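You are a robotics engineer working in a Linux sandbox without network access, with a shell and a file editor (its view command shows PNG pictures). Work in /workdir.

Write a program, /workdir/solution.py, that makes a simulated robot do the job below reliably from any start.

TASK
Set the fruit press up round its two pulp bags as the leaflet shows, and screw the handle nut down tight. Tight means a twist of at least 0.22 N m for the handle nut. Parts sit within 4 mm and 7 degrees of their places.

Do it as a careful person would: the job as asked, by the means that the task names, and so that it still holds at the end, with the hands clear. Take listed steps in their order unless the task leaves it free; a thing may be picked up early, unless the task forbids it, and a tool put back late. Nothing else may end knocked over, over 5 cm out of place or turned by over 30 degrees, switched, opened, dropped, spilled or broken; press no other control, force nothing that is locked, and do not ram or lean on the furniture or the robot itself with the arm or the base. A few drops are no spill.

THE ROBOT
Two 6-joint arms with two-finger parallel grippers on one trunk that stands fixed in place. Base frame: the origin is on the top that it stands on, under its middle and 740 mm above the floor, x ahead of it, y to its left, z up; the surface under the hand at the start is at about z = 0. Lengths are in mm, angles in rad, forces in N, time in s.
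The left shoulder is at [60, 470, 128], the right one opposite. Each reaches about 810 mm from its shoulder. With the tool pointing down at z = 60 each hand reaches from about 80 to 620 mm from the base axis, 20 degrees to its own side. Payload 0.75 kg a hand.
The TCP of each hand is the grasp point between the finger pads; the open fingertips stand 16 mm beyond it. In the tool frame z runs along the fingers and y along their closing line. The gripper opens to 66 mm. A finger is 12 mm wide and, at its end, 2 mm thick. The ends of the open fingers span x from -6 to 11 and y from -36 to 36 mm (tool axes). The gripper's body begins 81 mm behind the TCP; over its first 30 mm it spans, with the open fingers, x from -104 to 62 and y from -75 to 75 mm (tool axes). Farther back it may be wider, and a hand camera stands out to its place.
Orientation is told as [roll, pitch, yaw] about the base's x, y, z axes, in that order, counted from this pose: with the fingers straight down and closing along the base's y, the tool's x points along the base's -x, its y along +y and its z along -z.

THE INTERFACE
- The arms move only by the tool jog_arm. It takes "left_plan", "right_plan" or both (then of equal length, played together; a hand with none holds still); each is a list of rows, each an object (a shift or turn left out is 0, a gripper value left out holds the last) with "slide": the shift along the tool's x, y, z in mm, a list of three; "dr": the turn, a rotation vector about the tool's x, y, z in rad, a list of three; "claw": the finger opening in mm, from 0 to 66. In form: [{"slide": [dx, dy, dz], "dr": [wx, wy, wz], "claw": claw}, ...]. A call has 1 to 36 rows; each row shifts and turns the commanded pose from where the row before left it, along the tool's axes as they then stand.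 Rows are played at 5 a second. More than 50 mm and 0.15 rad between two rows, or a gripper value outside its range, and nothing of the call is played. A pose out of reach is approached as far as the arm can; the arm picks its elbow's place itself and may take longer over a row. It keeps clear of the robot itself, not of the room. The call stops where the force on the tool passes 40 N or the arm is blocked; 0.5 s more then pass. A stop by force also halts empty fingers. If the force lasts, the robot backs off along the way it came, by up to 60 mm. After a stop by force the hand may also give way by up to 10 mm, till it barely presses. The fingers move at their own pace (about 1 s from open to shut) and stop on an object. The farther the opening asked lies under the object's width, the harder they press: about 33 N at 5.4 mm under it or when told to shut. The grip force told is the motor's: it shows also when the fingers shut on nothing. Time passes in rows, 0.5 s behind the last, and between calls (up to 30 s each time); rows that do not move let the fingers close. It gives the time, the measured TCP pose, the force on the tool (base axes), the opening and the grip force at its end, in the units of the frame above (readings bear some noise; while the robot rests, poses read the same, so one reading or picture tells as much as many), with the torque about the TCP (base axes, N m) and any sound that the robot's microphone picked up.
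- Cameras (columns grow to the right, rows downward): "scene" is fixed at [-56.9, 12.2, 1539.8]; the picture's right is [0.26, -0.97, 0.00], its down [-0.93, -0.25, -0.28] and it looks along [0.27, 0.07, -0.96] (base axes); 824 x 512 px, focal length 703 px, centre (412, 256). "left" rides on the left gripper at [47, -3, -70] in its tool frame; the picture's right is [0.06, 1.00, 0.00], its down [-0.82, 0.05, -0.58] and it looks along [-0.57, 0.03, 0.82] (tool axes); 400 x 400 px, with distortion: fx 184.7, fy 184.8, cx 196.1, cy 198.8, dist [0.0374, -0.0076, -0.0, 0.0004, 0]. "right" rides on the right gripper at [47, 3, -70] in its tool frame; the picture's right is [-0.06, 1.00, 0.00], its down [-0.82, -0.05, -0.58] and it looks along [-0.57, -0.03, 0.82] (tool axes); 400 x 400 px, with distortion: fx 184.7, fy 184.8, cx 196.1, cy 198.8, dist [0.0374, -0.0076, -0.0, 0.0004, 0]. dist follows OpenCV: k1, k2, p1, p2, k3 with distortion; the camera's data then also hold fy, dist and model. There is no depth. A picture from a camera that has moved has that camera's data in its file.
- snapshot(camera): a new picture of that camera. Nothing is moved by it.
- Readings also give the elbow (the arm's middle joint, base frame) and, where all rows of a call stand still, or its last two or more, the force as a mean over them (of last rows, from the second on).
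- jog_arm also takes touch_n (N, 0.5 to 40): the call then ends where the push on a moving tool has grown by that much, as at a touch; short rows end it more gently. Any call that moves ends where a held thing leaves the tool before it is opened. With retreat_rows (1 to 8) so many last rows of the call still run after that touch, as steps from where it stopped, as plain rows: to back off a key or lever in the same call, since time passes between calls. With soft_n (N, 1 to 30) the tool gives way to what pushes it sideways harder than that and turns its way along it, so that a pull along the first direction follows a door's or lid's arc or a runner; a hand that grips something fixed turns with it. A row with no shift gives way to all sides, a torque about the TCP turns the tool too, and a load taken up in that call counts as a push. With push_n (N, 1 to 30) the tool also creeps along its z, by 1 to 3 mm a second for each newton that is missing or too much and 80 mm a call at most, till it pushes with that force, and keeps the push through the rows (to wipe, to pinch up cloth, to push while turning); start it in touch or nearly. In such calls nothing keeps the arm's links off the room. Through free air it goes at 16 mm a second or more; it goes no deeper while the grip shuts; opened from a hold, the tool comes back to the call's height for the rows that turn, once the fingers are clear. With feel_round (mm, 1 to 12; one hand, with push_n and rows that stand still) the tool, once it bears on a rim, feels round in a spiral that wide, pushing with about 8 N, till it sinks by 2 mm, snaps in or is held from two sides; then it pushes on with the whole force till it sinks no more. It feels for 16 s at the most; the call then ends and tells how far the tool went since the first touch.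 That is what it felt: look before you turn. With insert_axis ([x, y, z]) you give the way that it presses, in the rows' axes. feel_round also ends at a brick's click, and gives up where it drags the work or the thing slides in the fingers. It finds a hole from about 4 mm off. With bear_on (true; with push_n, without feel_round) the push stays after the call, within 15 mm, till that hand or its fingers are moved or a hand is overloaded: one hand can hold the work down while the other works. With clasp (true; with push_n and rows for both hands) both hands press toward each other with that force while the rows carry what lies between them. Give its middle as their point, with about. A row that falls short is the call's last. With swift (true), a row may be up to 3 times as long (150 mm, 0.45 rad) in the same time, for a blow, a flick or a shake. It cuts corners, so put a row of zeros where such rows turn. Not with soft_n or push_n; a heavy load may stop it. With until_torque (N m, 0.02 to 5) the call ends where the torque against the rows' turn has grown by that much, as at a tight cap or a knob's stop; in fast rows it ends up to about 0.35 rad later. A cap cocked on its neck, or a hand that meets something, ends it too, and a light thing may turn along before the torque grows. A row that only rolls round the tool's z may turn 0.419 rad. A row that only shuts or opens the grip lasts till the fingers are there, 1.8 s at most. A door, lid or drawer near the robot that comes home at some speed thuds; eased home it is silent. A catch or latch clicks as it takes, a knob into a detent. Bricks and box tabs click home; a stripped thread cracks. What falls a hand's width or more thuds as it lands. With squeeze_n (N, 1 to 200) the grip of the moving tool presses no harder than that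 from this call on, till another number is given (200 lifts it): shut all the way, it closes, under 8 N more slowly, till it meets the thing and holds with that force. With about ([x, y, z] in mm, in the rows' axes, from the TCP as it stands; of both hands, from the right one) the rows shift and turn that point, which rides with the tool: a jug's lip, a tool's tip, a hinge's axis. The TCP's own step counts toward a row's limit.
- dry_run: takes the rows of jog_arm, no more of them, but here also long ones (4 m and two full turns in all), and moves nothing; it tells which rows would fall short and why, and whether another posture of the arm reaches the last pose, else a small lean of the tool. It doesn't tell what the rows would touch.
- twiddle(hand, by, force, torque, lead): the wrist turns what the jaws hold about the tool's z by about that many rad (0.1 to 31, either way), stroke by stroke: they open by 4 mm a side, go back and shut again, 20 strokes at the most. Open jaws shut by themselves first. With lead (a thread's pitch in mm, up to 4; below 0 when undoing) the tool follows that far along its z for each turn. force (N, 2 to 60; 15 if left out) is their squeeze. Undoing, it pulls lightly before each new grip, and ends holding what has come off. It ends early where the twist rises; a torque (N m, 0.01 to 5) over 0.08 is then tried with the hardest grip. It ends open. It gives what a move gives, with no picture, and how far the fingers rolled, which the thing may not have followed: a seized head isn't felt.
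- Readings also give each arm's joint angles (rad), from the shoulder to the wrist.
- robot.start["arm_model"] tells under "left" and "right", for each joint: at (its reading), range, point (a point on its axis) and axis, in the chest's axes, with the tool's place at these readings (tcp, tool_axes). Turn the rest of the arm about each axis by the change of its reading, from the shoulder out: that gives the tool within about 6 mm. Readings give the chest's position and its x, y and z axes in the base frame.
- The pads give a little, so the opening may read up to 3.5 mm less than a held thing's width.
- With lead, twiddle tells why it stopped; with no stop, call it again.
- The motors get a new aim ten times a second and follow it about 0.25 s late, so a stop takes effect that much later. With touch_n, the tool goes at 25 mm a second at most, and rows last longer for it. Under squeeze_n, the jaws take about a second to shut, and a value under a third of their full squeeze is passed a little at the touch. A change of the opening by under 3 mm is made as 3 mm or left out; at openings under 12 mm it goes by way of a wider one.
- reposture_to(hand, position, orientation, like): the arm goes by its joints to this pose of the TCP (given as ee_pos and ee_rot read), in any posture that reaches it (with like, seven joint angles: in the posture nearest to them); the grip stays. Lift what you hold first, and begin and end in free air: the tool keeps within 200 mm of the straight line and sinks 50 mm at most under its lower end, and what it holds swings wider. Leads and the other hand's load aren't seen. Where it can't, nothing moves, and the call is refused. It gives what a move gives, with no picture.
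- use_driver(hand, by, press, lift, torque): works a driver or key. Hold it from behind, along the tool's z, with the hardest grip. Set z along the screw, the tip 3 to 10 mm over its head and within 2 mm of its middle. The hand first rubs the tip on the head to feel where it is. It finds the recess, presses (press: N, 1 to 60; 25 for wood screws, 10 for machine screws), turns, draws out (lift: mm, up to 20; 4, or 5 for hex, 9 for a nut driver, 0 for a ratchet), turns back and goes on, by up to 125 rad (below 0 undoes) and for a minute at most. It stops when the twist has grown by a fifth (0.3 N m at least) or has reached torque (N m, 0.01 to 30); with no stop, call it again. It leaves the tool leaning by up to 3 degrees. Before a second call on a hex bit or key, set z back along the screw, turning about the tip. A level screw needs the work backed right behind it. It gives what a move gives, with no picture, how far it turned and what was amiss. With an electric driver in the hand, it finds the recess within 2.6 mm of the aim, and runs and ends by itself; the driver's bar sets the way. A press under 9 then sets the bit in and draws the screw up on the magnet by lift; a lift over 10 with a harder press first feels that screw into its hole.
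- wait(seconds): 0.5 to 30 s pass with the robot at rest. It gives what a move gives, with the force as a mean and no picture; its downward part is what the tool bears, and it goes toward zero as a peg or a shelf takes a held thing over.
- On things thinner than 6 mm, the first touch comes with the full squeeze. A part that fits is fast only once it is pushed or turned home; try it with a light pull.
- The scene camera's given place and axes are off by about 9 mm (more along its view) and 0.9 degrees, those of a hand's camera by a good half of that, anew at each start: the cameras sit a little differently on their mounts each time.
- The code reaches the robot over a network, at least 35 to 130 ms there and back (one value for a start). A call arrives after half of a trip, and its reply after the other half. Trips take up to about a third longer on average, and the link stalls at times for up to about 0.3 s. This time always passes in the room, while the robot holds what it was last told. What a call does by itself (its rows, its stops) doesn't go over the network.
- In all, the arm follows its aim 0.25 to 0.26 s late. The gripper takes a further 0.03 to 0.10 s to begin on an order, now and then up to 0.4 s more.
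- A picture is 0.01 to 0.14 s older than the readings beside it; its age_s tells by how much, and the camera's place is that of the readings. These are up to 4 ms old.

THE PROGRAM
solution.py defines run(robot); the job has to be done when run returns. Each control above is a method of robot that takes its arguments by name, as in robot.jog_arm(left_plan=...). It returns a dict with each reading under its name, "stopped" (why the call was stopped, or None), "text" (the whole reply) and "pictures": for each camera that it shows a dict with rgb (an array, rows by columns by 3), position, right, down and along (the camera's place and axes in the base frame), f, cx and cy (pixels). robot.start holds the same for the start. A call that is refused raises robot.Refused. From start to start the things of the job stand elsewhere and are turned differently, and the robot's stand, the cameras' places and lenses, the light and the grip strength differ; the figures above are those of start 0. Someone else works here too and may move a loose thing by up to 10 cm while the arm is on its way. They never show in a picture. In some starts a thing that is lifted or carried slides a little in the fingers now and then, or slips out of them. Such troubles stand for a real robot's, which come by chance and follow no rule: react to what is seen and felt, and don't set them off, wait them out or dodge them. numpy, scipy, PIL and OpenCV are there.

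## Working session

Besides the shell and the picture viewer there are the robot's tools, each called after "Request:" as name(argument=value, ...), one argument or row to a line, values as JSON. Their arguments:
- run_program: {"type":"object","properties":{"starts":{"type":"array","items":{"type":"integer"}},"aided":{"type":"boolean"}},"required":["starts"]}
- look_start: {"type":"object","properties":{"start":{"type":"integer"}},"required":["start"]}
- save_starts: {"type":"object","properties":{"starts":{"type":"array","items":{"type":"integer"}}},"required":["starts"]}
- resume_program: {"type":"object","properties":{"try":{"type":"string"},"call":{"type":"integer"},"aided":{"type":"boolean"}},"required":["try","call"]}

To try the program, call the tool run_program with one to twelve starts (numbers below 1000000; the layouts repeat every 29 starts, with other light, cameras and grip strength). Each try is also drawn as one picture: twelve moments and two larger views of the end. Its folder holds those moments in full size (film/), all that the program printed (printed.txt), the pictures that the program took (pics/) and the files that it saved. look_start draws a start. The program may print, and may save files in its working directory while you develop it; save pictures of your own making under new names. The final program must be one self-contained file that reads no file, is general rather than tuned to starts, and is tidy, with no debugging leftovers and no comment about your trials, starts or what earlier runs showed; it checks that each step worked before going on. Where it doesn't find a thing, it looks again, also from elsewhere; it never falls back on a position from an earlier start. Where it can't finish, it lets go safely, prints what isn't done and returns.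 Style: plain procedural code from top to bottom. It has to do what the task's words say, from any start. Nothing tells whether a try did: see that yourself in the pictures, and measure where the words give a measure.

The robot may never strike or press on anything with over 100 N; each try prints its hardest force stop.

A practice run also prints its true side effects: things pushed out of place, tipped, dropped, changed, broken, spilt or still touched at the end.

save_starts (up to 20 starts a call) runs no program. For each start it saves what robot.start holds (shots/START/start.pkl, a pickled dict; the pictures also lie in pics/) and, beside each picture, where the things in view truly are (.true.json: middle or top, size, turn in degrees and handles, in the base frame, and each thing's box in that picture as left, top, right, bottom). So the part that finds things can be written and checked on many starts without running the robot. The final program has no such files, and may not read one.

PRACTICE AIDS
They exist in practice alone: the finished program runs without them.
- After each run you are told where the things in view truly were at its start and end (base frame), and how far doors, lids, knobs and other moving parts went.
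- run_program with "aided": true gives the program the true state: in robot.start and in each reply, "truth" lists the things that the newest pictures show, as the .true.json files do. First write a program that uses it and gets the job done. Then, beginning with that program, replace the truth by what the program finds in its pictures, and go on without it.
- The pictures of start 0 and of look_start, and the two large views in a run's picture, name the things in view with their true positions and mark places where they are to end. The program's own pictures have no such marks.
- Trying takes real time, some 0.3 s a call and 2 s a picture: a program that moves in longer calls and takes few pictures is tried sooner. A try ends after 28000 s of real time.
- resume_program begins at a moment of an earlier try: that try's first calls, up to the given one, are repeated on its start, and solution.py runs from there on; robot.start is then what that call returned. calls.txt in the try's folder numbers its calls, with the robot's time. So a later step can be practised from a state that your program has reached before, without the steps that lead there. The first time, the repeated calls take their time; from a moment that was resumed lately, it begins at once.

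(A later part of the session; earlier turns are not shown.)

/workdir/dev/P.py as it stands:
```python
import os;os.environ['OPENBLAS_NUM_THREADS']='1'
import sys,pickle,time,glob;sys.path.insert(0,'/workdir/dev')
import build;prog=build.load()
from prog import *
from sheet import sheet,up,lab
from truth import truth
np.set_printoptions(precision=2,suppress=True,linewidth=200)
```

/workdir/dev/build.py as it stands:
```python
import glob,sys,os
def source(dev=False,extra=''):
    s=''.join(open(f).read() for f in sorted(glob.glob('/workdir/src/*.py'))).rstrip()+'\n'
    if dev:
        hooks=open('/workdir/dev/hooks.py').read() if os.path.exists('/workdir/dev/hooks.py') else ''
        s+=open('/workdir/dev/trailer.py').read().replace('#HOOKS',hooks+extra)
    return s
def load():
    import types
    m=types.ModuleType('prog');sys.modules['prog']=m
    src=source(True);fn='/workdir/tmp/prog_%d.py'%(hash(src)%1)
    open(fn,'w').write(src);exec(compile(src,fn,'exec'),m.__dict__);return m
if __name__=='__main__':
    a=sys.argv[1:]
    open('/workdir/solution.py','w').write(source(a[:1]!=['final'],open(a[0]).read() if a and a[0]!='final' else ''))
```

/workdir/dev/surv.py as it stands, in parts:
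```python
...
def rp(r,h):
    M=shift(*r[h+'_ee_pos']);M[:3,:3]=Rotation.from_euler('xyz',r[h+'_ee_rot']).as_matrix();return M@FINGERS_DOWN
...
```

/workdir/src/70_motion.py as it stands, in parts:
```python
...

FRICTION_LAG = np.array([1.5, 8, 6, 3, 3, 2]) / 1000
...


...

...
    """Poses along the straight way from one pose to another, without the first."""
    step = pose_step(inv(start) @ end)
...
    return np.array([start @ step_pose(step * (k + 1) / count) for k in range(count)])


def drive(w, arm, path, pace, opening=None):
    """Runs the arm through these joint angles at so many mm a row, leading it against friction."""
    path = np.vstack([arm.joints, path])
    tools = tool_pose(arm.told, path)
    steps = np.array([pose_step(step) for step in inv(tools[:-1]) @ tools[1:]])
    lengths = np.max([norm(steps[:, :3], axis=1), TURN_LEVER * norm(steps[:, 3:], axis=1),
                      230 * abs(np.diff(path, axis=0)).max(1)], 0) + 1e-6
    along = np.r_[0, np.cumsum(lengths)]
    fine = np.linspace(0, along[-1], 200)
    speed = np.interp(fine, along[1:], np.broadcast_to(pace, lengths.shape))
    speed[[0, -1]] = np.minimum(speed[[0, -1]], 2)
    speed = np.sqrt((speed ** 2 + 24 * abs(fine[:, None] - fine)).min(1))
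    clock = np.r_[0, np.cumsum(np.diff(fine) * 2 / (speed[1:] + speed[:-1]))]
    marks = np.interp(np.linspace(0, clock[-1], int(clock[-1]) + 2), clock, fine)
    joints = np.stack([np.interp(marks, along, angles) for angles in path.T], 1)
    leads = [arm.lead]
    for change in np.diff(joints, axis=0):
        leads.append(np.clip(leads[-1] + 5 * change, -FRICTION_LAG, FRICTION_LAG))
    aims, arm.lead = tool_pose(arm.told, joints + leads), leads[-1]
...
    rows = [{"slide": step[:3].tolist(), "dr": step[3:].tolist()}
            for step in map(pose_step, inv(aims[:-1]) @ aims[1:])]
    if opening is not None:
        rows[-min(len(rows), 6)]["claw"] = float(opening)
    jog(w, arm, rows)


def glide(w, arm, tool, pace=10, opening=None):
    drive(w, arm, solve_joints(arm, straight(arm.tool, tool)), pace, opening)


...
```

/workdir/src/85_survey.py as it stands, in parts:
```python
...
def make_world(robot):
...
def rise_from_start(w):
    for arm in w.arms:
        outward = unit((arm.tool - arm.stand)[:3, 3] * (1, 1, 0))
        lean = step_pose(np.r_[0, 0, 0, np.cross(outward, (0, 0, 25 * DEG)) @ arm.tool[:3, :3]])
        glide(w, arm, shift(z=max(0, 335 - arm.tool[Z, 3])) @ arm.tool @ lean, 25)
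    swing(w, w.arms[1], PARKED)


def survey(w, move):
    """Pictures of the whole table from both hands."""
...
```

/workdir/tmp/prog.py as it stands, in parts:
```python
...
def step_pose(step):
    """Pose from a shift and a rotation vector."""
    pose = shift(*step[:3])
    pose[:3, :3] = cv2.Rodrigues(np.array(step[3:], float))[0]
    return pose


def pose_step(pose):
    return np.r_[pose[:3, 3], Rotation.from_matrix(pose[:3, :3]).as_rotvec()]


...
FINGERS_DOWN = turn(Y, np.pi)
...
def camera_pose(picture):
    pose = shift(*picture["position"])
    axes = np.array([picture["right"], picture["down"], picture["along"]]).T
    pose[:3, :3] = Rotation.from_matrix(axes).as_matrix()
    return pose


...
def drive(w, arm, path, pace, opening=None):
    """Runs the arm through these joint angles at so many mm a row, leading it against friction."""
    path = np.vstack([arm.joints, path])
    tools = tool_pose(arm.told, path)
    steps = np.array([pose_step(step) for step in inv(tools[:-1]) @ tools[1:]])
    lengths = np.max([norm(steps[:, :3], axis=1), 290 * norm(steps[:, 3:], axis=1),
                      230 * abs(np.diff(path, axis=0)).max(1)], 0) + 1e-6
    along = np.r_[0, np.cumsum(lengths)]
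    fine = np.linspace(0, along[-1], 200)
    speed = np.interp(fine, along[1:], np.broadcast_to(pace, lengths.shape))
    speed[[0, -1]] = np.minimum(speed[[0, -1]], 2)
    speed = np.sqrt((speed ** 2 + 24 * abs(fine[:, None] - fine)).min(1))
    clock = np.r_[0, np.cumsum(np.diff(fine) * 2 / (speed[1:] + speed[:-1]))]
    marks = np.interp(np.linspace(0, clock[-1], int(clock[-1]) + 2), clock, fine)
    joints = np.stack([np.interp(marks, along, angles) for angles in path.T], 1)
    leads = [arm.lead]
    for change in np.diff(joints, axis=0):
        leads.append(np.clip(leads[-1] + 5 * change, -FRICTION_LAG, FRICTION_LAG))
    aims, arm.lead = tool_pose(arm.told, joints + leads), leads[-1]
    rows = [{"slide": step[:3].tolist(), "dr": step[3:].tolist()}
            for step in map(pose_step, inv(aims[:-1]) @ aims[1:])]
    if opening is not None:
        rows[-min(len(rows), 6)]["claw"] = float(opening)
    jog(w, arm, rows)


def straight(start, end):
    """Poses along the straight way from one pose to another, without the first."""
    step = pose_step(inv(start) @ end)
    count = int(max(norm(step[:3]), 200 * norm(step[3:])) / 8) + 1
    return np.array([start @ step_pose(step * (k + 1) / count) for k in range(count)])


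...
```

Request:
run_program(
  starts=[0,1,3,4,6,8,10,11,12,13],
)

```text
start 0: the program ran to its end; ended at 9 s after 5 calls; force stops 0; side effects: none; picture: runs/011_start0/film.png
truly, at the start (base frame, mm): press base middle [388.0, 102.0, 124.0], turned -90.0 degrees; cage floor middle [309.0, 337.0, 12.0], turned -83.0 degrees; oak stave middle [707.0, 420.0, 60.0], turned 126.0 degrees; oak stave middle [476.0, 435.0, 68.0], turned -90.0 degrees; oak stave middle [607.0, 203.0, 60.0], turned -4.0 degrees; oak stave middle [707.0, 320.0, 60.0], turned -151.0 degrees; oak stave middle [434.0, 397.0, 60.0], turned -124.0 degrees; oak stave middle [394.0, 621.0, 60.0], turned -55.0 degrees; oak stave middle [518.0, 596.0, 60.0], turned 67.0 degrees; oak stave middle [598.0, 381.0, 60.0], turned 113.0 degrees; cage hoop middle [242.0, 559.0, 9.0], turned -65.0 degrees; pulp bag middle [295.0, -265.0, 46.0], turned -106.0 degrees; half-moon board middle [431.0, -104.0, 20.0], turned -115.0 degrees; press block middle [553.0, -347.0, 17.0], turned 144.0 degrees; pulp bag middle [561.0, -164.0, 46.0], turned -69.0 degrees; half-moon board middle [451.0, -254.0, 20.0], turned -89.0 degrees
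truly, at the end (base frame, mm): press base middle [388.0, 102.0, 124.0], turned -90.0 degrees; cage floor middle [309.0, 337.0, 12.0], turned -83.0 degrees; oak stave middle [707.0, 420.0, 60.0], turned 126.0 degrees; oak stave middle [476.0, 435.0, 68.0], turned -90.0 degrees; oak stave middle [607.0, 203.0, 60.0], turned -4.0 degrees; oak stave middle [707.0, 320.0, 60.0], turned -151.0 degrees; oak stave middle [434.0, 397.0, 60.0], turned -124.0 degrees; oak stave middle [394.0, 621.0, 60.0], turned -55.0 degrees; oak stave middle [518.0, 596.0, 60.0], turned 67.0 degrees; oak stave middle [598.0, 381.0, 60.0], turned 113.0 degrees; cage hoop middle [242.0, 559.0, 9.0], turned -65.0 degrees; pulp bag middle [295.0, -265.0, 46.0], turned -106.0 degrees; half-moon board middle [431.0, -104.0, 20.0], turned -115.0 degrees; press block middle [553.0, -347.0, 17.0], turned 144.0 degrees; pulp bag middle [561.0, -164.0, 46.0], turned -69.0 degrees; half-moon board middle [451.0, -254.0, 20.0], turned -89.0 degrees
[4 9s] CRASH Traceback (most recent call last):
  File "solution.py", line 1453, in run
    _run(_Proxy(robot))
    ~~~~^^^^^^^^^^^^^^^
  File "solution.py", line 1369, in run
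    map_table(w, survey(w, swing))
                 ~~~~~~^^^^^^^^^^
  File "solution.py", line 1361, in survey
    move(w, arm, np.clip(solve_joints(arm, tool), JOINT_LOW + 0.06, JOINT_HIGH - 0.06))
    ~~~~^^^^^^^^^^^^^^^^^^^^^^^^^^^^^^^^^^^^^^^^^^^^^^^^^^^^^^^^^^^^^^^^^^^^^^^^^^^^^^^
  File "solution.py", line 1342, in swing
    drive(w, arm, np.linspace(arm.joints, goal, 30)[1:], 44)
    ~~~~~^^^^^^^^^^^^^^^^^^^^^^^^^^^^^^^^^^^^^^^^^^^^^^^^^^^
  File "solution.py", line 1073, in drive
    jog(w, arm, rows)
    ~~~^^^^^^^^^^^^^^
  File "solution.py", line 1036, in jog
    reply = w.robot.jog_arm(**{arm.name + "_plan": rows[first:first + 36]}, **options)
  File "solution.py", line 1399, in call
    reply = getattr(s.r, name)(**kw)
           ~~~~~~~~~~~~^^
Refused: row 5 steps farther than a row can; nothing moved

[4 9s] END cpu 1

start 1: the program ran to its end; ended at 115 s after 53 calls; force stops 0; side effects: none; picture: runs/011_start1/film.png
truly, at the start (base frame, mm): press base middle [418.0, 58.0, 124.0], turned -89.0 degrees; cage floor middle [321.0, 285.0, 12.0], turned -91.0 degrees; oak stave middle [638.0, 475.0, 60.0], turned -79.0 degrees; oak stave middle [667.0, 120.0, 60.0], turned -79.0 degrees; oak stave middle [440.0, 537.0, 60.0], turned 77.0 degrees; oak stave middle [698.0, 358.0, 60.0], turned -89.0 degrees; oak stave middle [557.0, 564.0, 60.0], turned 6.0 degrees; oak stave middle [434.0, 271.0, 60.0], turned -62.0 degrees; oak stave middle [615.0, 183.0, 60.0], turned 153.0 degrees; oak stave middle [688.0, 187.0, 60.0], turned 114.0 degrees; cage hoop middle [293.0, 521.0, 9.0], turned -178.0 degrees; pulp bag middle [384.0, -337.0, 46.0], turned -72.0 degrees; half-moon board middle [394.0, -185.0, 20.0], turned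 -106.0 degrees; press block middle [632.0, 35.0, 17.0], turned -97.0 degrees; pulp bag middle [531.0, -130.0, 46.0], turned 42.0 degrees; press block middle [159.0, -66.0, 17.0], turned -51.0 degrees
truly, at the end (base frame, mm): press base middle [418.0, 58.0, 124.0], turned -89.0 degrees; cage floor middle [321.0, 285.0, 12.0], turned -91.0 degrees; oak stave middle [638.0, 475.0, 60.0], turned -79.0 degrees; oak stave middle [667.0, 120.0, 60.0], turned -79.0 degrees; oak stave middle [440.0, 537.0, 60.0], turned 77.0 degrees; oak stave middle [698.0, 358.0, 60.0], turned -89.0 degrees; oak stave middle [557.0, 564.0, 60.0], turned 6.0 degrees; oak stave middle [434.0, 271.0, 60.0], turned -62.0 degrees; oak stave middle [615.0, 183.0, 60.0], turned 153.0 degrees; oak stave middle [688.0, 187.0, 60.0], turned 114.0 degrees; cage hoop middle [293.0, 521.0, 9.0], turned -178.0 degrees; pulp bag middle [384.0, -337.0, 46.0], turned -72.0 degrees; half-moon board middle [394.0, -185.0, 20.0], turned -106.0 degrees; press block middle [632.0, 35.0, 17.0], turned -97.0 degrees; pulp bag middle [531.0, -130.0, 46.0], turned 42.0 degrees; half-moon board middle [239.0, -364.0, 20.0], turned -66.0 degrees
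[53 115s] map 22 cpu 34 ba 0.42 ra 0.68 le 0.43 fl 0.67 ba 0.85 ba 0.78 ho 0.44 pl 0.80 wa 0.41 nu 0.78 st 0.66 st 0.66 st 0.63 st 0.62 st 0.63 st 0.60 st 0.61 st 0.50 bo 0.77 bo 0.67 bl 0.79 bl 0.74
[53 115s] END cpu 34

start 3: the program ran to its end; ended at 27 s after 12 calls; force stops 0; side effects: none; picture: runs/011_start3/film.png
truly, at the start (base frame, mm): press base middle [360.0, 97.0, 124.0], turned -90.0 degrees; cage floor middle [256.0, 313.0, 12.0], turned -86.0 degrees; oak stave middle [452.0, 463.0, 68.0], turned 73.0 degrees; oak stave middle [667.0, 385.0, 60.0], turned 152.0 degrees; oak stave middle [562.0, 241.0, 60.0], turned -124.0 degrees; oak stave middle [541.0, 69.0, 60.0], turned 53.0 degrees; oak stave middle [571.0, 547.0, 60.0], turned 32.0 degrees; oak stave middle [442.0, 240.0, 60.0], turned 167.0 degrees; oak stave middle [465.0, 611.0, 60.0], turned -62.0 degrees; oak stave middle [602.0, 122.0, 60.0], turned 171.0 degrees; cage hoop middle [254.0, 546.0, 9.0], turned 35.0 degrees; pulp bag middle [494.0, -165.0, 46.0], turned 108.0 degrees; half-moon board middle [130.0, -133.0, 20.0], turned 158.0 degrees; press block middle [126.0, 139.0, 17.0], turned 84.0 degrees; pulp bag middle [493.0, -340.0, 46.0], turned 132.0 degrees; half-moon board middle [359.0, -320.0, 20.0], turned 142.0 degrees
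truly, at the end (base frame, mm): press base middle [360.0, 97.0, 124.0], turned -90.0 degrees; cage floor middle [256.0, 313.0, 12.0], turned -86.0 degrees; oak stave middle [452.0, 463.0, 68.0], turned 73.0 degrees; oak stave middle [667.0, 385.0, 60.0], turned 152.0 degrees; oak stave middle [562.0, 241.0, 60.0], turned -124.0 degrees; oak stave middle [541.0, 69.0, 60.0], turned 53.0 degrees; oak stave middle [571.0, 547.0, 60.0], turned 32.0 degrees; oak stave middle [442.0, 240.0, 60.0], turned 167.0 degrees; oak stave middle [465.0, 611.0, 60.0], turned -62.0 degrees; oak stave middle [602.0, 122.0, 60.0], turned 171.0 degrees; cage hoop middle [254.0, 546.0, 9.0], turned 35.0 degrees; pulp bag middle [494.0, -165.0, 46.0], turned 108.0 degrees; half-moon board middle [130.0, -133.0, 20.0], turned 158.0 degrees; press block middle [126.0, 139.0, 17.0], turned 84.0 degrees; pulp bag middle [493.0, -340.0, 46.0], turned 132.0 degrees; half-moon board middle [359.0, -320.0, 20.0], turned 142.0 degrees
[11 27s] CRASH Traceback (most recent call last):
  File "solution.py", line 1453, in run
    _run(_Proxy(robot))
    ~~~~^^^^^^^^^^^^^^^
  File "solution.py", line 1369, in run
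    map_table(w, survey(w, swing))
                 ~~~~~~^^^^^^^^^^
  File "solution.py", line 1361, in survey
    move(w, arm, np.clip(solve_joints(arm, tool), JOINT_LOW + 0.06, JOINT_HIGH - 0.06))
    ~~~~^^^^^^^^^^^^^^^^^^^^^^^^^^^^^^^^^^^^^^^^^^^^^^^^^^^^^^^^^^^^^^^^^^^^^^^^^^^^^^^
  File "solution.py", line 1342, in swing
    drive(w, arm, np.linspace(arm.joints, goal, 30)[1:], 44)
    ~~~~~^^^^^^^^^^^^^^^^^^^^^^^^^^^^^^^^^^^^^^^^^^^^^^^^^^^
  File "solution.py", line 1073, in drive
    jog(w, arm, rows)
    ~~~^^^^^^^^^^^^^^
  File "solution.py", line 1036, in jog
    reply = w.robot.jog_arm(**{arm.name + "_plan": rows[first:first + 36]}, **options)
  File "solution.py", line 1399, in call
    reply = getattr(s.r, name)(**kw)
           ~~~~~~~~~~~~^^
Refused: row 5 steps farther than a row can; nothing moved

[11 27s] END cpu 1

start 4: the program ran to its end; ended at 9 s after 5 calls; force stops 0; side effects: none; picture: runs/011_start4/film.png
truly, at the start (base frame, mm): press base middle [393.0, -15.0, 124.0], turned -89.0 degrees; cage floor middle [172.0, 200.0, 12.0], turned 1.0 degrees; oak stave middle [637.0, 464.0, 60.0], turned 44.0 degrees; oak stave middle [410.0, 317.0, 60.0], turned 164.0 degrees; oak stave middle [524.0, 533.0, 60.0], turned -87.0 degrees; oak stave middle [626.0, 203.0, 60.0], turned -99.0 degrees; oak stave middle [658.0, 264.0, 60.0], turned -53.0 degrees; oak stave middle [710.0, 292.0, 60.0], turned -50.0 degrees; oak stave middle [587.0, 145.0, 60.0], turned 99.0 degrees; oak stave middle [622.0, 76.0, 60.0], turned 6.0 degrees; cage hoop middle [259.0, 453.0, 9.0], turned 124.0 degrees; pulp bag middle [552.0, -216.0, 46.0], turned -101.0 degrees; half-moon board middle [433.0, -215.0, 20.0], turned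 -143.0 degrees; press block middle [137.0, -36.0, 17.0], turned -125.0 degrees; pulp bag middle [541.0, -401.0, 46.0], turned 47.0 degrees; half-moon board middle [445.0, -360.0, 20.0], turned -90.0 degrees
truly, at the end (base frame, mm): press base middle [393.0, -15.0, 124.0], turned -89.0 degrees; cage floor middle [172.0, 200.0, 12.0], turned 1.0 degrees; oak stave middle [637.0, 464.0, 60.0], turned 44.0 degrees; oak stave middle [410.0, 317.0, 60.0], turned 164.0 degrees; oak stave middle [524.0, 533.0, 60.0], turned -87.0 degrees; oak stave middle [626.0, 203.0, 60.0], turned -99.0 degrees; oak stave middle [658.0, 264.0, 60.0], turned -53.0 degrees; oak stave middle [710.0, 292.0, 60.0], turned -50.0 degrees; oak stave middle [587.0, 145.0, 60.0], turned 99.0 degrees; oak stave middle [622.0, 76.0, 60.0], turned 6.0 degrees; cage hoop middle [259.0, 453.0, 9.0], turned 124.0 degrees; pulp bag middle [552.0, -216.0, 46.0], turned -101.0 degrees; half-moon board middle [433.0, -215.0, 20.0], turned -143.0 degrees; press block middle [137.0, -36.0, 17.0], turned -125.0 degrees; pulp bag middle [541.0, -401.0, 46.0], turned 47.0 degrees; half-moon board middle [445.0, -360.0, 20.0], turned -90.0 degrees
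[4 9s] CRASH Traceback (most recent call last):
  File "solution.py", line 1453, in run
    _run(_Proxy(robot))
    ~~~~^^^^^^^^^^^^^^^
  File "solution.py", line 1369, in run
    map_table(w, survey(w, swing))
                 ~~~~~~^^^^^^^^^^
  File "solution.py", line 1361, in survey
    move(w, arm, np.clip(solve_joints(arm, tool), JOINT_LOW + 0.06, JOINT_HIGH - 0.06))
    ~~~~^^^^^^^^^^^^^^^^^^^^^^^^^^^^^^^^^^^^^^^^^^^^^^^^^^^^^^^^^^^^^^^^^^^^^^^^^^^^^^^
  File "solution.py", line 1342, in swing
    drive(w, arm, np.linspace(arm.joints, goal, 30)[1:], 44)
    ~~~~~^^^^^^^^^^^^^^^^^^^^^^^^^^^^^^^^^^^^^^^^^^^^^^^^^^^
  File "solution.py", line 1073, in drive
    jog(w, arm, rows)
    ~~~^^^^^^^^^^^^^^
  File "solution.py", line 1036, in jog
    reply = w.robot.jog_arm(**{arm.name + "_plan": rows[first:first + 36]}, **options)
  File "solution.py", line 1399, in call
    reply = getattr(s.r, name)(**kw)
           ~~~~~~~~~~~~^^
Refused: row 5 steps farther than a row can; nothing moved

[4 9s] END cpu 1

start 6: the program ran to its end; ended at 9 s after 5 calls; force stops 0; side effects: none; picture: runs/011_start6/film.png
truly, at the start (base frame, mm): press base middle [395.0, -100.0, 124.0], turned -90.0 degrees; cage floor middle [288.0, 128.0, 12.0], turned -173.0 degrees; oak stave middle [693.0, 7.0, 60.0], turned 48.0 degrees; oak stave middle [505.0, 414.0, 60.0], turned 9.0 degrees; oak stave middle [623.0, -56.0, 60.0], turned 118.0 degrees; oak stave middle [565.0, -136.0, 60.0], turned -140.0 degrees; oak stave middle [418.0, 110.0, 60.0], turned -77.0 degrees; oak stave middle [634.0, 113.0, 60.0], turned -114.0 degrees; oak stave middle [604.0, 320.0, 60.0], turned 140.0 degrees; oak stave middle [599.0, 196.0, 60.0], turned -99.0 degrees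; cage hoop middle [245.0, 370.0, 9.0], turned 30.0 degrees; pulp bag middle [546.0, -495.0, 46.0], turned 116.0 degrees; half-moon board middle [452.0, -321.0, 20.0], turned -81.0 degrees; press block middle [187.0, -52.0, 17.0], turned 172.0 degrees; pulp bag middle [344.0, -516.0, 46.0], turned 141.0 degrees; half-moon board middle [447.0, -473.0, 20.0], turned -92.0 degrees
truly, at the end (base frame, mm): press base middle [395.0, -100.0, 124.0], turned -90.0 degrees; cage floor middle [288.0, 128.0, 12.0], turned -173.0 degrees; oak stave middle [693.0, 7.0, 60.0], turned 48.0 degrees; oak stave middle [505.0, 414.0, 60.0], turned 9.0 degrees; oak stave middle [623.0, -56.0, 60.0], turned 118.0 degrees; oak stave middle [565.0, -136.0, 60.0], turned -140.0 degrees; oak stave middle [418.0, 110.0, 60.0], turned -77.0 degrees; oak stave middle [634.0, 113.0, 60.0], turned -114.0 degrees; oak stave middle [604.0, 320.0, 60.0], turned 140.0 degrees; oak stave middle [599.0, 196.0, 60.0], turned -99.0 degrees; cage hoop middle [245.0, 370.0, 9.0], turned 30.0 degrees; pulp bag middle [546.0, -495.0, 46.0], turned 116.0 degrees; half-moon board middle [452.0, -321.0, 20.0], turned -81.0 degrees; press block middle [187.0, -52.0, 17.0], turned 172.0 degrees; pulp bag middle [344.0, -516.0, 46.0], turned 141.0 degrees; half-moon board middle [447.0, -473.0, 20.0], turned -92.0 degrees
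[4 9s] CRASH Traceback (most recent call last):
  File "solution.py", line 1453, in run
    _run(_Proxy(robot))
    ~~~~^^^^^^^^^^^^^^^
  File "solution.py", line 1369, in run
    map_table(w, survey(w, swing))
                 ~~~~~~^^^^^^^^^^
  File "solution.py", line 1361, in survey
    move(w, arm, np.clip(solve_joints(arm, tool), JOINT_LOW + 0.06, JOINT_HIGH - 0.06))
    ~~~~^^^^^^^^^^^^^^^^^^^^^^^^^^^^^^^^^^^^^^^^^^^^^^^^^^^^^^^^^^^^^^^^^^^^^^^^^^^^^^^
  File "solution.py", line 1342, in swing
    drive(w, arm, np.linspace(arm.joints, goal, 30)[1:], 44)
    ~~~~~^^^^^^^^^^^^^^^^^^^^^^^^^^^^^^^^^^^^^^^^^^^^^^^^^^^
  File "solution.py", line 1073, in drive
    jog(w, arm, rows)
    ~~~^^^^^^^^^^^^^^
  File "solution.py", line 1036, in jog
    reply = w.robot.jog_arm(**{arm.name + "_plan": rows[first:first + 36]}, **options)
  File "solution.py", line 1399, in call
    reply = getattr(s.r, name)(**kw)
           ~~~~~~~~~~~~^^
Refused: row 5 steps farther than a row can; nothing moved

[4 9s] END cpu 1

start 8: the program ran to its end; ended at 9 s after 5 calls; force stops 0; side effects: none; picture: runs/011_start8/film.png
truly, at the start (base frame, mm): press base middle [395.0, 100.0, 124.0], turned -90.0 degrees; cage floor middle [222.0, 325.0, 12.0], turned 1.0 degrees; oak stave middle [536.0, 603.0, 60.0], turned 118.0 degrees; oak stave middle [650.0, 493.0, 60.0], turned -141.0 degrees; oak stave middle [715.0, 288.0, 60.0], turned -142.0 degrees; oak stave middle [360.0, 399.0, 60.0], turned -155.0 degrees; oak stave middle [750.0, 209.0, 60.0], turned 56.0 degrees; oak stave middle [656.0, 123.0, 60.0], turned 97.0 degrees; oak stave middle [635.0, 214.0, 60.0], turned 2.0 degrees; oak stave middle [558.0, 126.0, 60.0], turned -95.0 degrees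; cage hoop middle [340.0, 559.0, 9.0], turned 69.0 degrees; pulp bag middle [520.0, -90.0, 46.0], turned 60.0 degrees; half-moon board middle [155.0, -131.0, 20.0], turned 75.0 degrees; press block middle [342.0, -270.0, 17.0], turned 156.0 degrees; pulp bag middle [544.0, -275.0, 46.0], turned 59.0 degrees; half-moon board middle [439.0, -307.0, 20.0], turned -104.0 degrees
truly, at the end (base frame, mm): press base middle [395.0, 100.0, 124.0], turned -90.0 degrees; cage floor middle [222.0, 325.0, 12.0], turned 1.0 degrees; oak stave middle [536.0, 603.0, 60.0], turned 118.0 degrees; oak stave middle [650.0, 493.0, 60.0], turned -141.0 degrees; oak stave middle [715.0, 288.0, 60.0], turned -142.0 degrees; oak stave middle [360.0, 399.0, 60.0], turned -155.0 degrees; oak stave middle [750.0, 209.0, 60.0], turned 56.0 degrees; oak stave middle [656.0, 123.0, 60.0], turned 97.0 degrees; oak stave middle [635.0, 214.0, 60.0], turned 2.0 degrees; oak stave middle [558.0, 126.0, 60.0], turned -95.0 degrees; cage hoop middle [340.0, 559.0, 9.0], turned 69.0 degrees; pulp bag middle [520.0, -90.0, 46.0], turned 60.0 degrees; half-moon board middle [155.0, -131.0, 20.0], turned 75.0 degrees; press block middle [342.0, -270.0, 17.0], turned 156.0 degrees; pulp bag middle [544.0, -275.0, 46.0], turned 59.0 degrees; half-moon board middle [439.0, -307.0, 20.0], turned -104.0 degrees
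[4 9s] CRASH Traceback (most recent call last):
  File "solution.py", line 1453, in run
    _run(_Proxy(robot))
    ~~~~^^^^^^^^^^^^^^^
  File "solution.py", line 1369, in run
    map_table(w, survey(w, swing))
                 ~~~~~~^^^^^^^^^^
  File "solution.py", line 1361, in survey
    move(w, arm, np.clip(solve_joints(arm, tool), JOINT_LOW + 0.06, JOINT_HIGH - 0.06))
    ~~~~^^^^^^^^^^^^^^^^^^^^^^^^^^^^^^^^^^^^^^^^^^^^^^^^^^^^^^^^^^^^^^^^^^^^^^^^^^^^^^^
  File "solution.py", line 1342, in swing
    drive(w, arm, np.linspace(arm.joints, goal, 30)[1:], 44)
    ~~~~~^^^^^^^^^^^^^^^^^^^^^^^^^^^^^^^^^^^^^^^^^^^^^^^^^^^
  File "solution.py", line 1073, in drive
    jog(w, arm, rows)
    ~~~^^^^^^^^^^^^^^
  File "solution.py", line 1036, in jog
    reply = w.robot.jog_arm(**{arm.name + "_plan": rows[first:first + 36]}, **options)
  File "solution.py", line 1399, in call
    reply = getattr(s.r, name)(**kw)
           ~~~~~~~~~~~~^^
Refused: row 5 steps farther than a row can; nothing moved

[4 9s] END cpu 1

start 10: the program ran to its end; ended at 10 s after 5 calls; force stops 0; side effects: none; picture: runs/011_start10/film.png
truly, at the start (base frame, mm): press base middle [423.0, 82.0, 124.0], turned -91.0 degrees; cage floor middle [325.0, 325.0, 12.0], turned -90.0 degrees; oak stave middle [507.0, 534.0, 68.0], turned -58.0 degrees; oak stave middle [670.0, 391.0, 60.0], turned 62.0 degrees; oak stave middle [659.0, 320.0, 60.0], turned 151.0 degrees; oak stave middle [209.0, 306.0, 60.0], turned 139.0 degrees; oak stave middle [437.0, 346.0, 60.0], turned -87.0 degrees; oak stave middle [625.0, 135.0, 60.0], turned 71.0 degrees; oak stave middle [657.0, 263.0, 60.0], turned 91.0 degrees; oak stave middle [604.0, 602.0, 60.0], turned -65.0 degrees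; cage hoop middle [298.0, 569.0, 9.0], turned -163.0 degrees; pulp bag middle [548.0, -114.0, 46.0], turned -113.0 degrees; half-moon board middle [389.0, -112.0, 20.0], turned 157.0 degrees; press block middle [217.0, -4.0, 17.0], turned 163.0 degrees; pulp bag middle [526.0, -275.0, 46.0], turned -95.0 degrees; half-moon board middle [374.0, -391.0, 20.0], turned -51.0 degrees
truly, at the end (base frame, mm): press base middle [423.0, 82.0, 124.0], turned -91.0 degrees; cage floor middle [325.0, 325.0, 12.0], turned -90.0 degrees; oak stave middle [507.0, 534.0, 68.0], turned -58.0 degrees; oak stave middle [670.0, 391.0, 60.0], turned 62.0 degrees; oak stave middle [659.0, 320.0, 60.0], turned 151.0 degrees; oak stave middle [209.0, 306.0, 60.0], turned 139.0 degrees; oak stave middle [437.0, 346.0, 60.0], turned -87.0 degrees; oak stave middle [625.0, 135.0, 60.0], turned 71.0 degrees; oak stave middle [657.0, 263.0, 60.0], turned 91.0 degrees; oak stave middle [604.0, 602.0, 60.0], turned -65.0 degrees; cage hoop middle [298.0, 569.0, 9.0], turned -163.0 degrees; pulp bag middle [548.0, -114.0, 46.0], turned -113.0 degrees; half-moon board middle [389.0, -112.0, 20.0], turned 157.0 degrees; press block middle [217.0, -4.0, 17.0], turned 163.0 degrees; pulp bag middle [526.0, -275.0, 46.0], turned -95.0 degrees; half-moon board middle [374.0, -391.0, 20.0], turned -51.0 degrees
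[4 10s] CRASH Traceback (most recent call last):
  File "solution.py", line 1453, in run
    _run(_Proxy(robot))
    ~~~~^^^^^^^^^^^^^^^
  File "solution.py", line 1369, in run
    map_table(w, survey(w, swing))
                 ~~~~~~^^^^^^^^^^
  File "solution.py", line 1361, in survey
    move(w, arm, np.clip(solve_joints(arm, tool), JOINT_LOW + 0.06, JOINT_HIGH - 0.06))
    ~~~~^^^^^^^^^^^^^^^^^^^^^^^^^^^^^^^^^^^^^^^^^^^^^^^^^^^^^^^^^^^^^^^^^^^^^^^^^^^^^^^
  File "solution.py", line 1342, in swing
    drive(w, arm, np.linspace(arm.joints, goal, 30)[1:], 44)
    ~~~~~^^^^^^^^^^^^^^^^^^^^^^^^^^^^^^^^^^^^^^^^^^^^^^^^^^^
  File "solution.py", line 1073, in drive
    jog(w, arm, rows)
    ~~~^^^^^^^^^^^^^^
  File "solution.py", line 1036, in jog
    reply = w.robot.jog_arm(**{arm.name + "_plan": rows[first:first + 36]}, **options)
  File "solution.py", line 1399, in call
    reply = getattr(s.r, name)(**kw)
           ~~~~~~~~~~~~^^
Refused: row 5 steps farther than a row can; nothing moved

[4 10s] END cpu 1

start 11: the program ran to its end; ended at 27 s after 12 calls; force stops 0; side effects: none; picture: runs/011_start11/film.png
truly, at the start (base frame, mm): press base middle [337.0, 37.0, 124.0], turned -89.0 degrees; cage floor middle [304.0, 263.0, 12.0], turned -86.0 degrees; oak stave middle [138.0, 250.0, 60.0], turned -54.0 degrees; oak stave middle [568.0, 164.0, 60.0], turned -16.0 degrees; oak stave middle [171.0, 308.0, 60.0], turned 28.0 degrees; oak stave middle [634.0, 316.0, 60.0], turned 66.0 degrees; oak stave middle [576.0, 444.0, 60.0], turned 135.0 degrees; oak stave middle [447.0, 592.0, 60.0], turned -36.0 degrees; oak stave middle [603.0, 526.0, 60.0], turned -96.0 degrees; oak stave middle [474.0, 180.0, 60.0], turned 174.0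 degrees; cage hoop middle [252.0, 486.0, 9.0], turned -131.0 degrees; pulp bag middle [492.0, -145.0, 46.0], turned -141.0 degrees; half-moon board middle [349.0, -158.0, 20.0], turned -78.0 degrees; press block middle [135.0, -51.0, 17.0], turned -174.0 degrees; pulp bag middle [71.0, -187.0, 46.0], turned 81.0 degrees; half-moon board middle [439.0, -305.0, 20.0], turned 110.0 degrees
truly, at the end (base frame, mm): press base middle [337.0, 37.0, 124.0], turned -89.0 degrees; cage floor middle [304.0, 263.0, 12.0], turned -86.0 degrees; oak stave middle [138.0, 250.0, 60.0], turned -54.0 degrees; oak stave middle [568.0, 164.0, 60.0], turned -16.0 degrees; oak stave middle [171.0, 308.0, 60.0], turned 28.0 degrees; oak stave middle [634.0, 316.0, 60.0], turned 66.0 degrees; oak stave middle [576.0, 444.0, 60.0], turned 135.0 degrees; oak stave middle [447.0, 592.0, 60.0], turned -36.0 degrees; oak stave middle [603.0, 526.0, 60.0], turned -96.0 degrees; oak stave middle [474.0, 180.0, 60.0], turned 174.0 degrees; cage hoop middle [252.0, 486.0, 9.0], turned -131.0 degrees; pulp bag middle [492.0, -145.0, 46.0], turned -141.0 degrees; half-moon board middle [349.0, -158.0, 20.0], turned -78.0 degrees; press block middle [135.0, -51.0, 17.0], turned -174.0 degrees; pulp bag middle [71.0, -187.0, 46.0], turned 81.0 degrees; half-moon board middle [439.0, -305.0, 20.0], turned 110.0 degrees
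[11 27s] CRASH Traceback (most recent call last):
  File "solution.py", line 1453, in run
    _run(_Proxy(robot))
    ~~~~^^^^^^^^^^^^^^^
  File "solution.py", line 1369, in run
    map_table(w, survey(w, swing))
                 ~~~~~~^^^^^^^^^^
  File "solution.py", line 1361, in survey
    move(w, arm, np.clip(solve_joints(arm, tool), JOINT_LOW + 0.06, JOINT_HIGH - 0.06))
    ~~~~^^^^^^^^^^^^^^^^^^^^^^^^^^^^^^^^^^^^^^^^^^^^^^^^^^^^^^^^^^^^^^^^^^^^^^^^^^^^^^^
  File "solution.py", line 1342, in swing
    drive(w, arm, np.linspace(arm.joints, goal, 30)[1:], 44)
    ~~~~~^^^^^^^^^^^^^^^^^^^^^^^^^^^^^^^^^^^^^^^^^^^^^^^^^^^
  File "solution.py", line 1073, in drive
    jog(w, arm, rows)
    ~~~^^^^^^^^^^^^^^
  File "solution.py", line 1036, in jog
    reply = w.robot.jog_arm(**{arm.name + "_plan": rows[first:first + 36]}, **options)
  File "solution.py", line 1399, in call
    reply = getattr(s.r, name)(**kw)
           ~~~~~~~~~~~~^^
Refused: row 7 steps farther than a row can; nothing moved

[11 27s] END cpu 1

start 12: the program ran to its end; ended at 9 s after 5 calls; force stops 0; side effects: none; picture: runs/011_start12/film.png
truly, at the start (base frame, mm): press base middle [395.0, 100.0, 124.0], turned -90.0 degrees; cage floor middle [269.0, 350.0, 12.0], turned 6.0 degrees; oak stave middle [661.0, 261.0, 60.0], turned -32.0 degrees; oak stave middle [578.0, 215.0, 60.0], turned -124.0 degrees; oak stave middle [398.0, 363.0, 60.0], turned -77.0 degrees; oak stave middle [400.0, 564.0, 60.0], turned 160.0 degrees; oak stave middle [656.0, 501.0, 60.0], turned -35.0 degrees; oak stave middle [447.0, 630.0, 60.0], turned -89.0 degrees; oak stave middle [577.0, 104.0, 60.0], turned -118.0 degrees; oak stave middle [636.0, 210.0, 60.0], turned 3.0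 degrees; cage hoop middle [264.0, 591.0, 9.0], turned 80.0 degrees; pulp bag middle [453.0, -400.0, 46.0], turned -55.0 degrees; half-moon board middle [390.0, -120.0, 20.0], turned 88.0 degrees; press block middle [351.0, -263.0, 17.0], turned -79.0 degrees; pulp bag middle [546.0, -257.0, 46.0], turned 4.0 degrees; half-moon board middle [445.0, -260.0, 20.0], turned -90.0 degrees
truly, at the end (base frame, mm): press base middle [395.0, 100.0, 124.0], turned -90.0 degrees; cage floor middle [269.0, 350.0, 12.0], turned 6.0 degrees; oak stave middle [661.0, 261.0, 60.0], turned -32.0 degrees; oak stave middle [578.0, 215.0, 60.0], turned -124.0 degrees; oak stave middle [398.0, 363.0, 60.0], turned -77.0 degrees; oak stave middle [400.0, 564.0, 60.0], turned 160.0 degrees; oak stave middle [656.0, 501.0, 60.0], turned -35.0 degrees; oak stave middle [447.0, 630.0, 60.0], turned -89.0 degrees; oak stave middle [577.0, 104.0, 60.0], turned -118.0 degrees; oak stave middle [636.0, 210.0, 60.0], turned 3.0 degrees; cage hoop middle [264.0, 591.0, 9.0], turned 80.0 degrees; pulp bag middle [453.0, -400.0, 46.0], turned -55.0 degrees; half-moon board middle [390.0, -120.0, 20.0], turned 88.0 degrees; press block middle [351.0, -263.0, 17.0], turned -79.0 degrees; pulp bag middle [546.0, -257.0, 46.0], turned 4.0 degrees; half-moon board middle [445.0, -260.0, 20.0], turned -90.0 degrees
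[4 9s] CRASH Traceback (most recent call last):
  File "solution.py", line 1453, in run
    _run(_Proxy(robot))
    ~~~~^^^^^^^^^^^^^^^
  File "solution.py", line 1369, in run
    map_table(w, survey(w, swing))
                 ~~~~~~^^^^^^^^^^
  File "solution.py", line 1361, in survey
    move(w, arm, np.clip(solve_joints(arm, tool), JOINT_LOW + 0.06, JOINT_HIGH - 0.06))
    ~~~~^^^^^^^^^^^^^^^^^^^^^^^^^^^^^^^^^^^^^^^^^^^^^^^^^^^^^^^^^^^^^^^^^^^^^^^^^^^^^^^
  File "solution.py", line 1342, in swing
    drive(w, arm, np.linspace(arm.joints, goal, 30)[1:], 44)
    ~~~~~^^^^^^^^^^^^^^^^^^^^^^^^^^^^^^^^^^^^^^^^^^^^^^^^^^^
  File "solution.py", line 1073, in drive
    jog(w, arm, rows)
    ~~~^^^^^^^^^^^^^^
  File "solution.py", line 1036, in jog
    reply = w.robot.jog_arm(**{arm.name + "_plan": rows[first:first + 36]}, **options)
  File "solution.py", line 1399, in call
    reply = getattr(s.r, name)(**kw)
           ~~~~~~~~~~~~^^
Refused: row 5 steps farther than a row can; nothing moved

[4 9s] END cpu 1

start 13: the program ran to its end; ended at 82 s after 37 calls; force stops 0; side effects: none; picture: runs/011_start13/film.png
truly, at the start (base frame, mm): press base middle [395.0, 100.0, 124.0], turned -90.0 degrees; cage floor middle [287.0, 329.0, 12.0], turned -89.0 degrees; oak stave middle [649.0, 423.0, 60.0], turned 68.0 degrees; oak stave middle [511.0, 469.0, 68.0], turned -110.0 degrees; oak stave middle [593.0, 160.0, 60.0], turned 60.0 degrees; oak stave middle [412.0, 424.0, 60.0], turned -174.0 degrees; oak stave middle [583.0, 409.0, 60.0], turned 46.0 degrees; oak stave middle [662.0, 257.0, 60.0], turned 12.0 degrees; oak stave middle [387.0, 592.0, 60.0], turned -128.0 degrees; oak stave middle [657.0, 529.0, 60.0], turned 62.0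 degrees; cage hoop middle [245.0, 547.0, 9.0], turned 117.0 degrees; pulp bag middle [476.0, -97.0, 46.0], turned 102.0 degrees; half-moon board middle [248.0, -102.0, 20.0], turned 129.0 degrees; press block middle [203.0, 171.0, 17.0], turned -85.0 degrees; pulp bag middle [518.0, -217.0, 46.0], turned -172.0 degrees; half-moon board middle [542.0, -396.0, 20.0], turned -77.0 degrees
truly, at the end (base frame, mm): press base middle [395.0, 100.0, 124.0], turned -90.0 degrees; cage floor middle [287.0, 329.0, 12.0], turned -89.0 degrees; oak stave middle [649.0, 423.0, 60.0], turned 68.0 degrees; oak stave middle [511.0, 469.0, 68.0], turned -110.0 degrees; oak stave middle [593.0, 160.0, 60.0], turned 60.0 degrees; oak stave middle [412.0, 424.0, 60.0], turned -174.0 degrees; oak stave middle [583.0, 409.0, 60.0], turned 46.0 degrees; oak stave middle [662.0, 257.0, 60.0], turned 12.0 degrees; oak stave middle [387.0, 592.0, 60.0], turned -128.0 degrees; oak stave middle [657.0, 529.0, 60.0], turned 62.0 degrees; cage hoop middle [245.0, 547.0, 9.0], turned 117.0 degrees; pulp bag middle [476.0, -97.0, 46.0], turned 102.0 degrees; half-moon board middle [248.0, -102.0, 20.0], turned 129.0 degrees; press block middle [203.0, 171.0, 17.0], turned -85.0 degrees; pulp bag middle [518.0, -217.0, 46.0], turned -172.0 degrees; half-moon board middle [542.0, -396.0, 20.0], turned -77.0 degrees
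[36 82s] CRASH Traceback (most recent call last):
  File "solution.py", line 1453, in run
    _run(_Proxy(robot))
    ~~~~^^^^^^^^^^^^^^^
  File "solution.py", line 1369, in run
    map_table(w, survey(w, swing))
                 ~~~~~~^^^^^^^^^^
  File "solution.py", line 1361, in survey
    move(w, arm, np.clip(solve_joints(arm, tool), JOINT_LOW + 0.06, JOINT_HIGH - 0.06))
    ~~~~^^^^^^^^^^^^^^^^^^^^^^^^^^^^^^^^^^^^^^^^^^^^^^^^^^^^^^^^^^^^^^^^^^^^^^^^^^^^^^^
  File "solution.py", line 1342, in swing
    drive(w, arm, np.linspace(arm.joints, goal, 30)[1:], 44)
    ~~~~~^^^^^^^^^^^^^^^^^^^^^^^^^^^^^^^^^^^^^^^^^^^^^^^^^^^
  File "solution.py", line 1073, in drive
    jog(w, arm, rows)
    ~~~^^^^^^^^^^^^^^
  File "solution.py", line 1036, in jog
    reply = w.robot.jog_arm(**{arm.name + "_plan": rows[first:first + 36]}, **options)
  File "solution.py", line 1399, in call
    reply = getattr(s.r, name)(**kw)
           ~~~~~~~~~~~~^^
Refused: row 5 steps farther than a row can; nothing moved

[36 82s] END cpu 1
```

```bash
cd /workdir && python - <<'E'
p='src/70_motion.py';s=open(p).read()
old=s[s.index("def straight(start, end):"):s.index("def glide(")]
s=s.replace(old,'')
s=s.replace('''def drive(w, arm, path''','''def straight(start, end, spacing=8):
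    """Poses along the straight way from one pose to another, without the first."""
    step = pose_step(inv(start) @ end)
    count = int(max(norm(step[:3]), TURN_LEVER * norm(step[3:])) / spacing) + 1
    return np.array([start @ step_pose(step * (k + 1) / count) for k in range(count)])


def drive(w, arm, path''')
s=s.replace("290 * norm(steps[:, 3:], axis=1)","TURN_LEVER * norm(steps[:, 3:], axis=1)")
s=s.replace("FRICTION_LAG = np.array([1.5, 8, 6, 3, 3, 2]) / 1000\n","FRICTION_LAG = np.array([1.5, 8, 6, 3, 3, 2]) / 1000\nTURN_LEVER = 333.0\n")
s=s.replace('''    rows = [{"slide"''','''    aims = np.vstack([aims[:1]] + [straight(*pair, 49.5) for pair in zip(aims, aims[1:])])
    rows = [{"slide"''')
open(p,'w').write(s)
E
cat > dev/fake.py <<'E'
from surv import *
class Fake:
    """kinematic stand-in: checks row limits, returns readings, no real pictures"""
    def __init__(s,n):
        s.start=pickle.load(open(f'/workdir/shots/{n%29}/start.pkl','rb'));s.r={k:v for k,v in s.start.items() if k!='pictures'};s.r['stopped']=None
        s.M={h:rp(s.r,h) for h in ('left','right')};s.mount={h:inv(s.M[h])@camera_pose(s.start['pictures'][h]) for h in s.M};s.t=0;s.n=0;s.pics=0;s.trace=[]
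    def jog_arm(s,**kw):
        for h in s.M:
            rows=kw.get(h+'_plan',[]);assert len(rows)<=36
            for r in rows:
                d=np.array(r.get('slide',[0,0,0]));a=np.array(r.get('dr',[0,0,0]));assert norm(d)<=50 and norm(a)<=.15,(d,a)
                s.M[h]=s.M[h]@step_pose(np.r_[d,a]);s.t+=.2;s.trace.append((h,s.M[h]))
                if 'claw' in r: s.r[h+'_grip_width']=r['claw']
            s.r[h+'_ee_pos']=s.M[h][:3,3].tolist();s.r[h+'_ee_rot']=Rotation.from_matrix((s.M[h]@FINGERS_DOWN)[:3,:3]).as_euler('xyz').tolist()
        s.t+=.55;s.n+=1;s.r['time']=s.t;return dict(s.r)
    def snapshot(s,camera):
        C=s.M[camera]@s.mount[camera];s.pics+=1
        return dict(pictures={camera:dict(s.start['pictures'][camera],position=C[:3,3],right=C[:3,0],down=C[:3,1],along=C[:3,2])})
E
cat > tmp/v6.py <<'E'
import sys;sys.path.insert(0,'dev')
from fake import *
for n in range(29):
    f=Fake(n);w=make_world(f);rise_from_start(w);survey(w,swing);print(n,round(f.t),f.n,round(min(m[2,3] for h,m in f.trace[30:])),end=' | ')
E
python tmp/v6.py && python dev/build.py
```

```text
0 123 31 316 | 1 123 31 316 | 2 123 31 316 | 3 123 31 316 | 4 123 31 316 | 5 123 31 316 | 6 123 31 316 | 7 123 31 316 | 8 123 31 316 | 9 123 31 316 | 10 123 31 316 | 11 123 31 316 | 12 123 31 316 | 13 124 31 316 | 14 123 31 316 | 15 123 31 316 | 16 123 31 316 | 17 123 31 316 | 18 123 31 316 | 19 123 31 316 | 20 122 31 316 | 21 122 31 316 | 22 123 31 316 | 23 123 31 316 | 24 123 31 316 | 25 123 31 316 | 26 123 31 316 | 27 123 31 316 | 28 122 31 316 | 
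```

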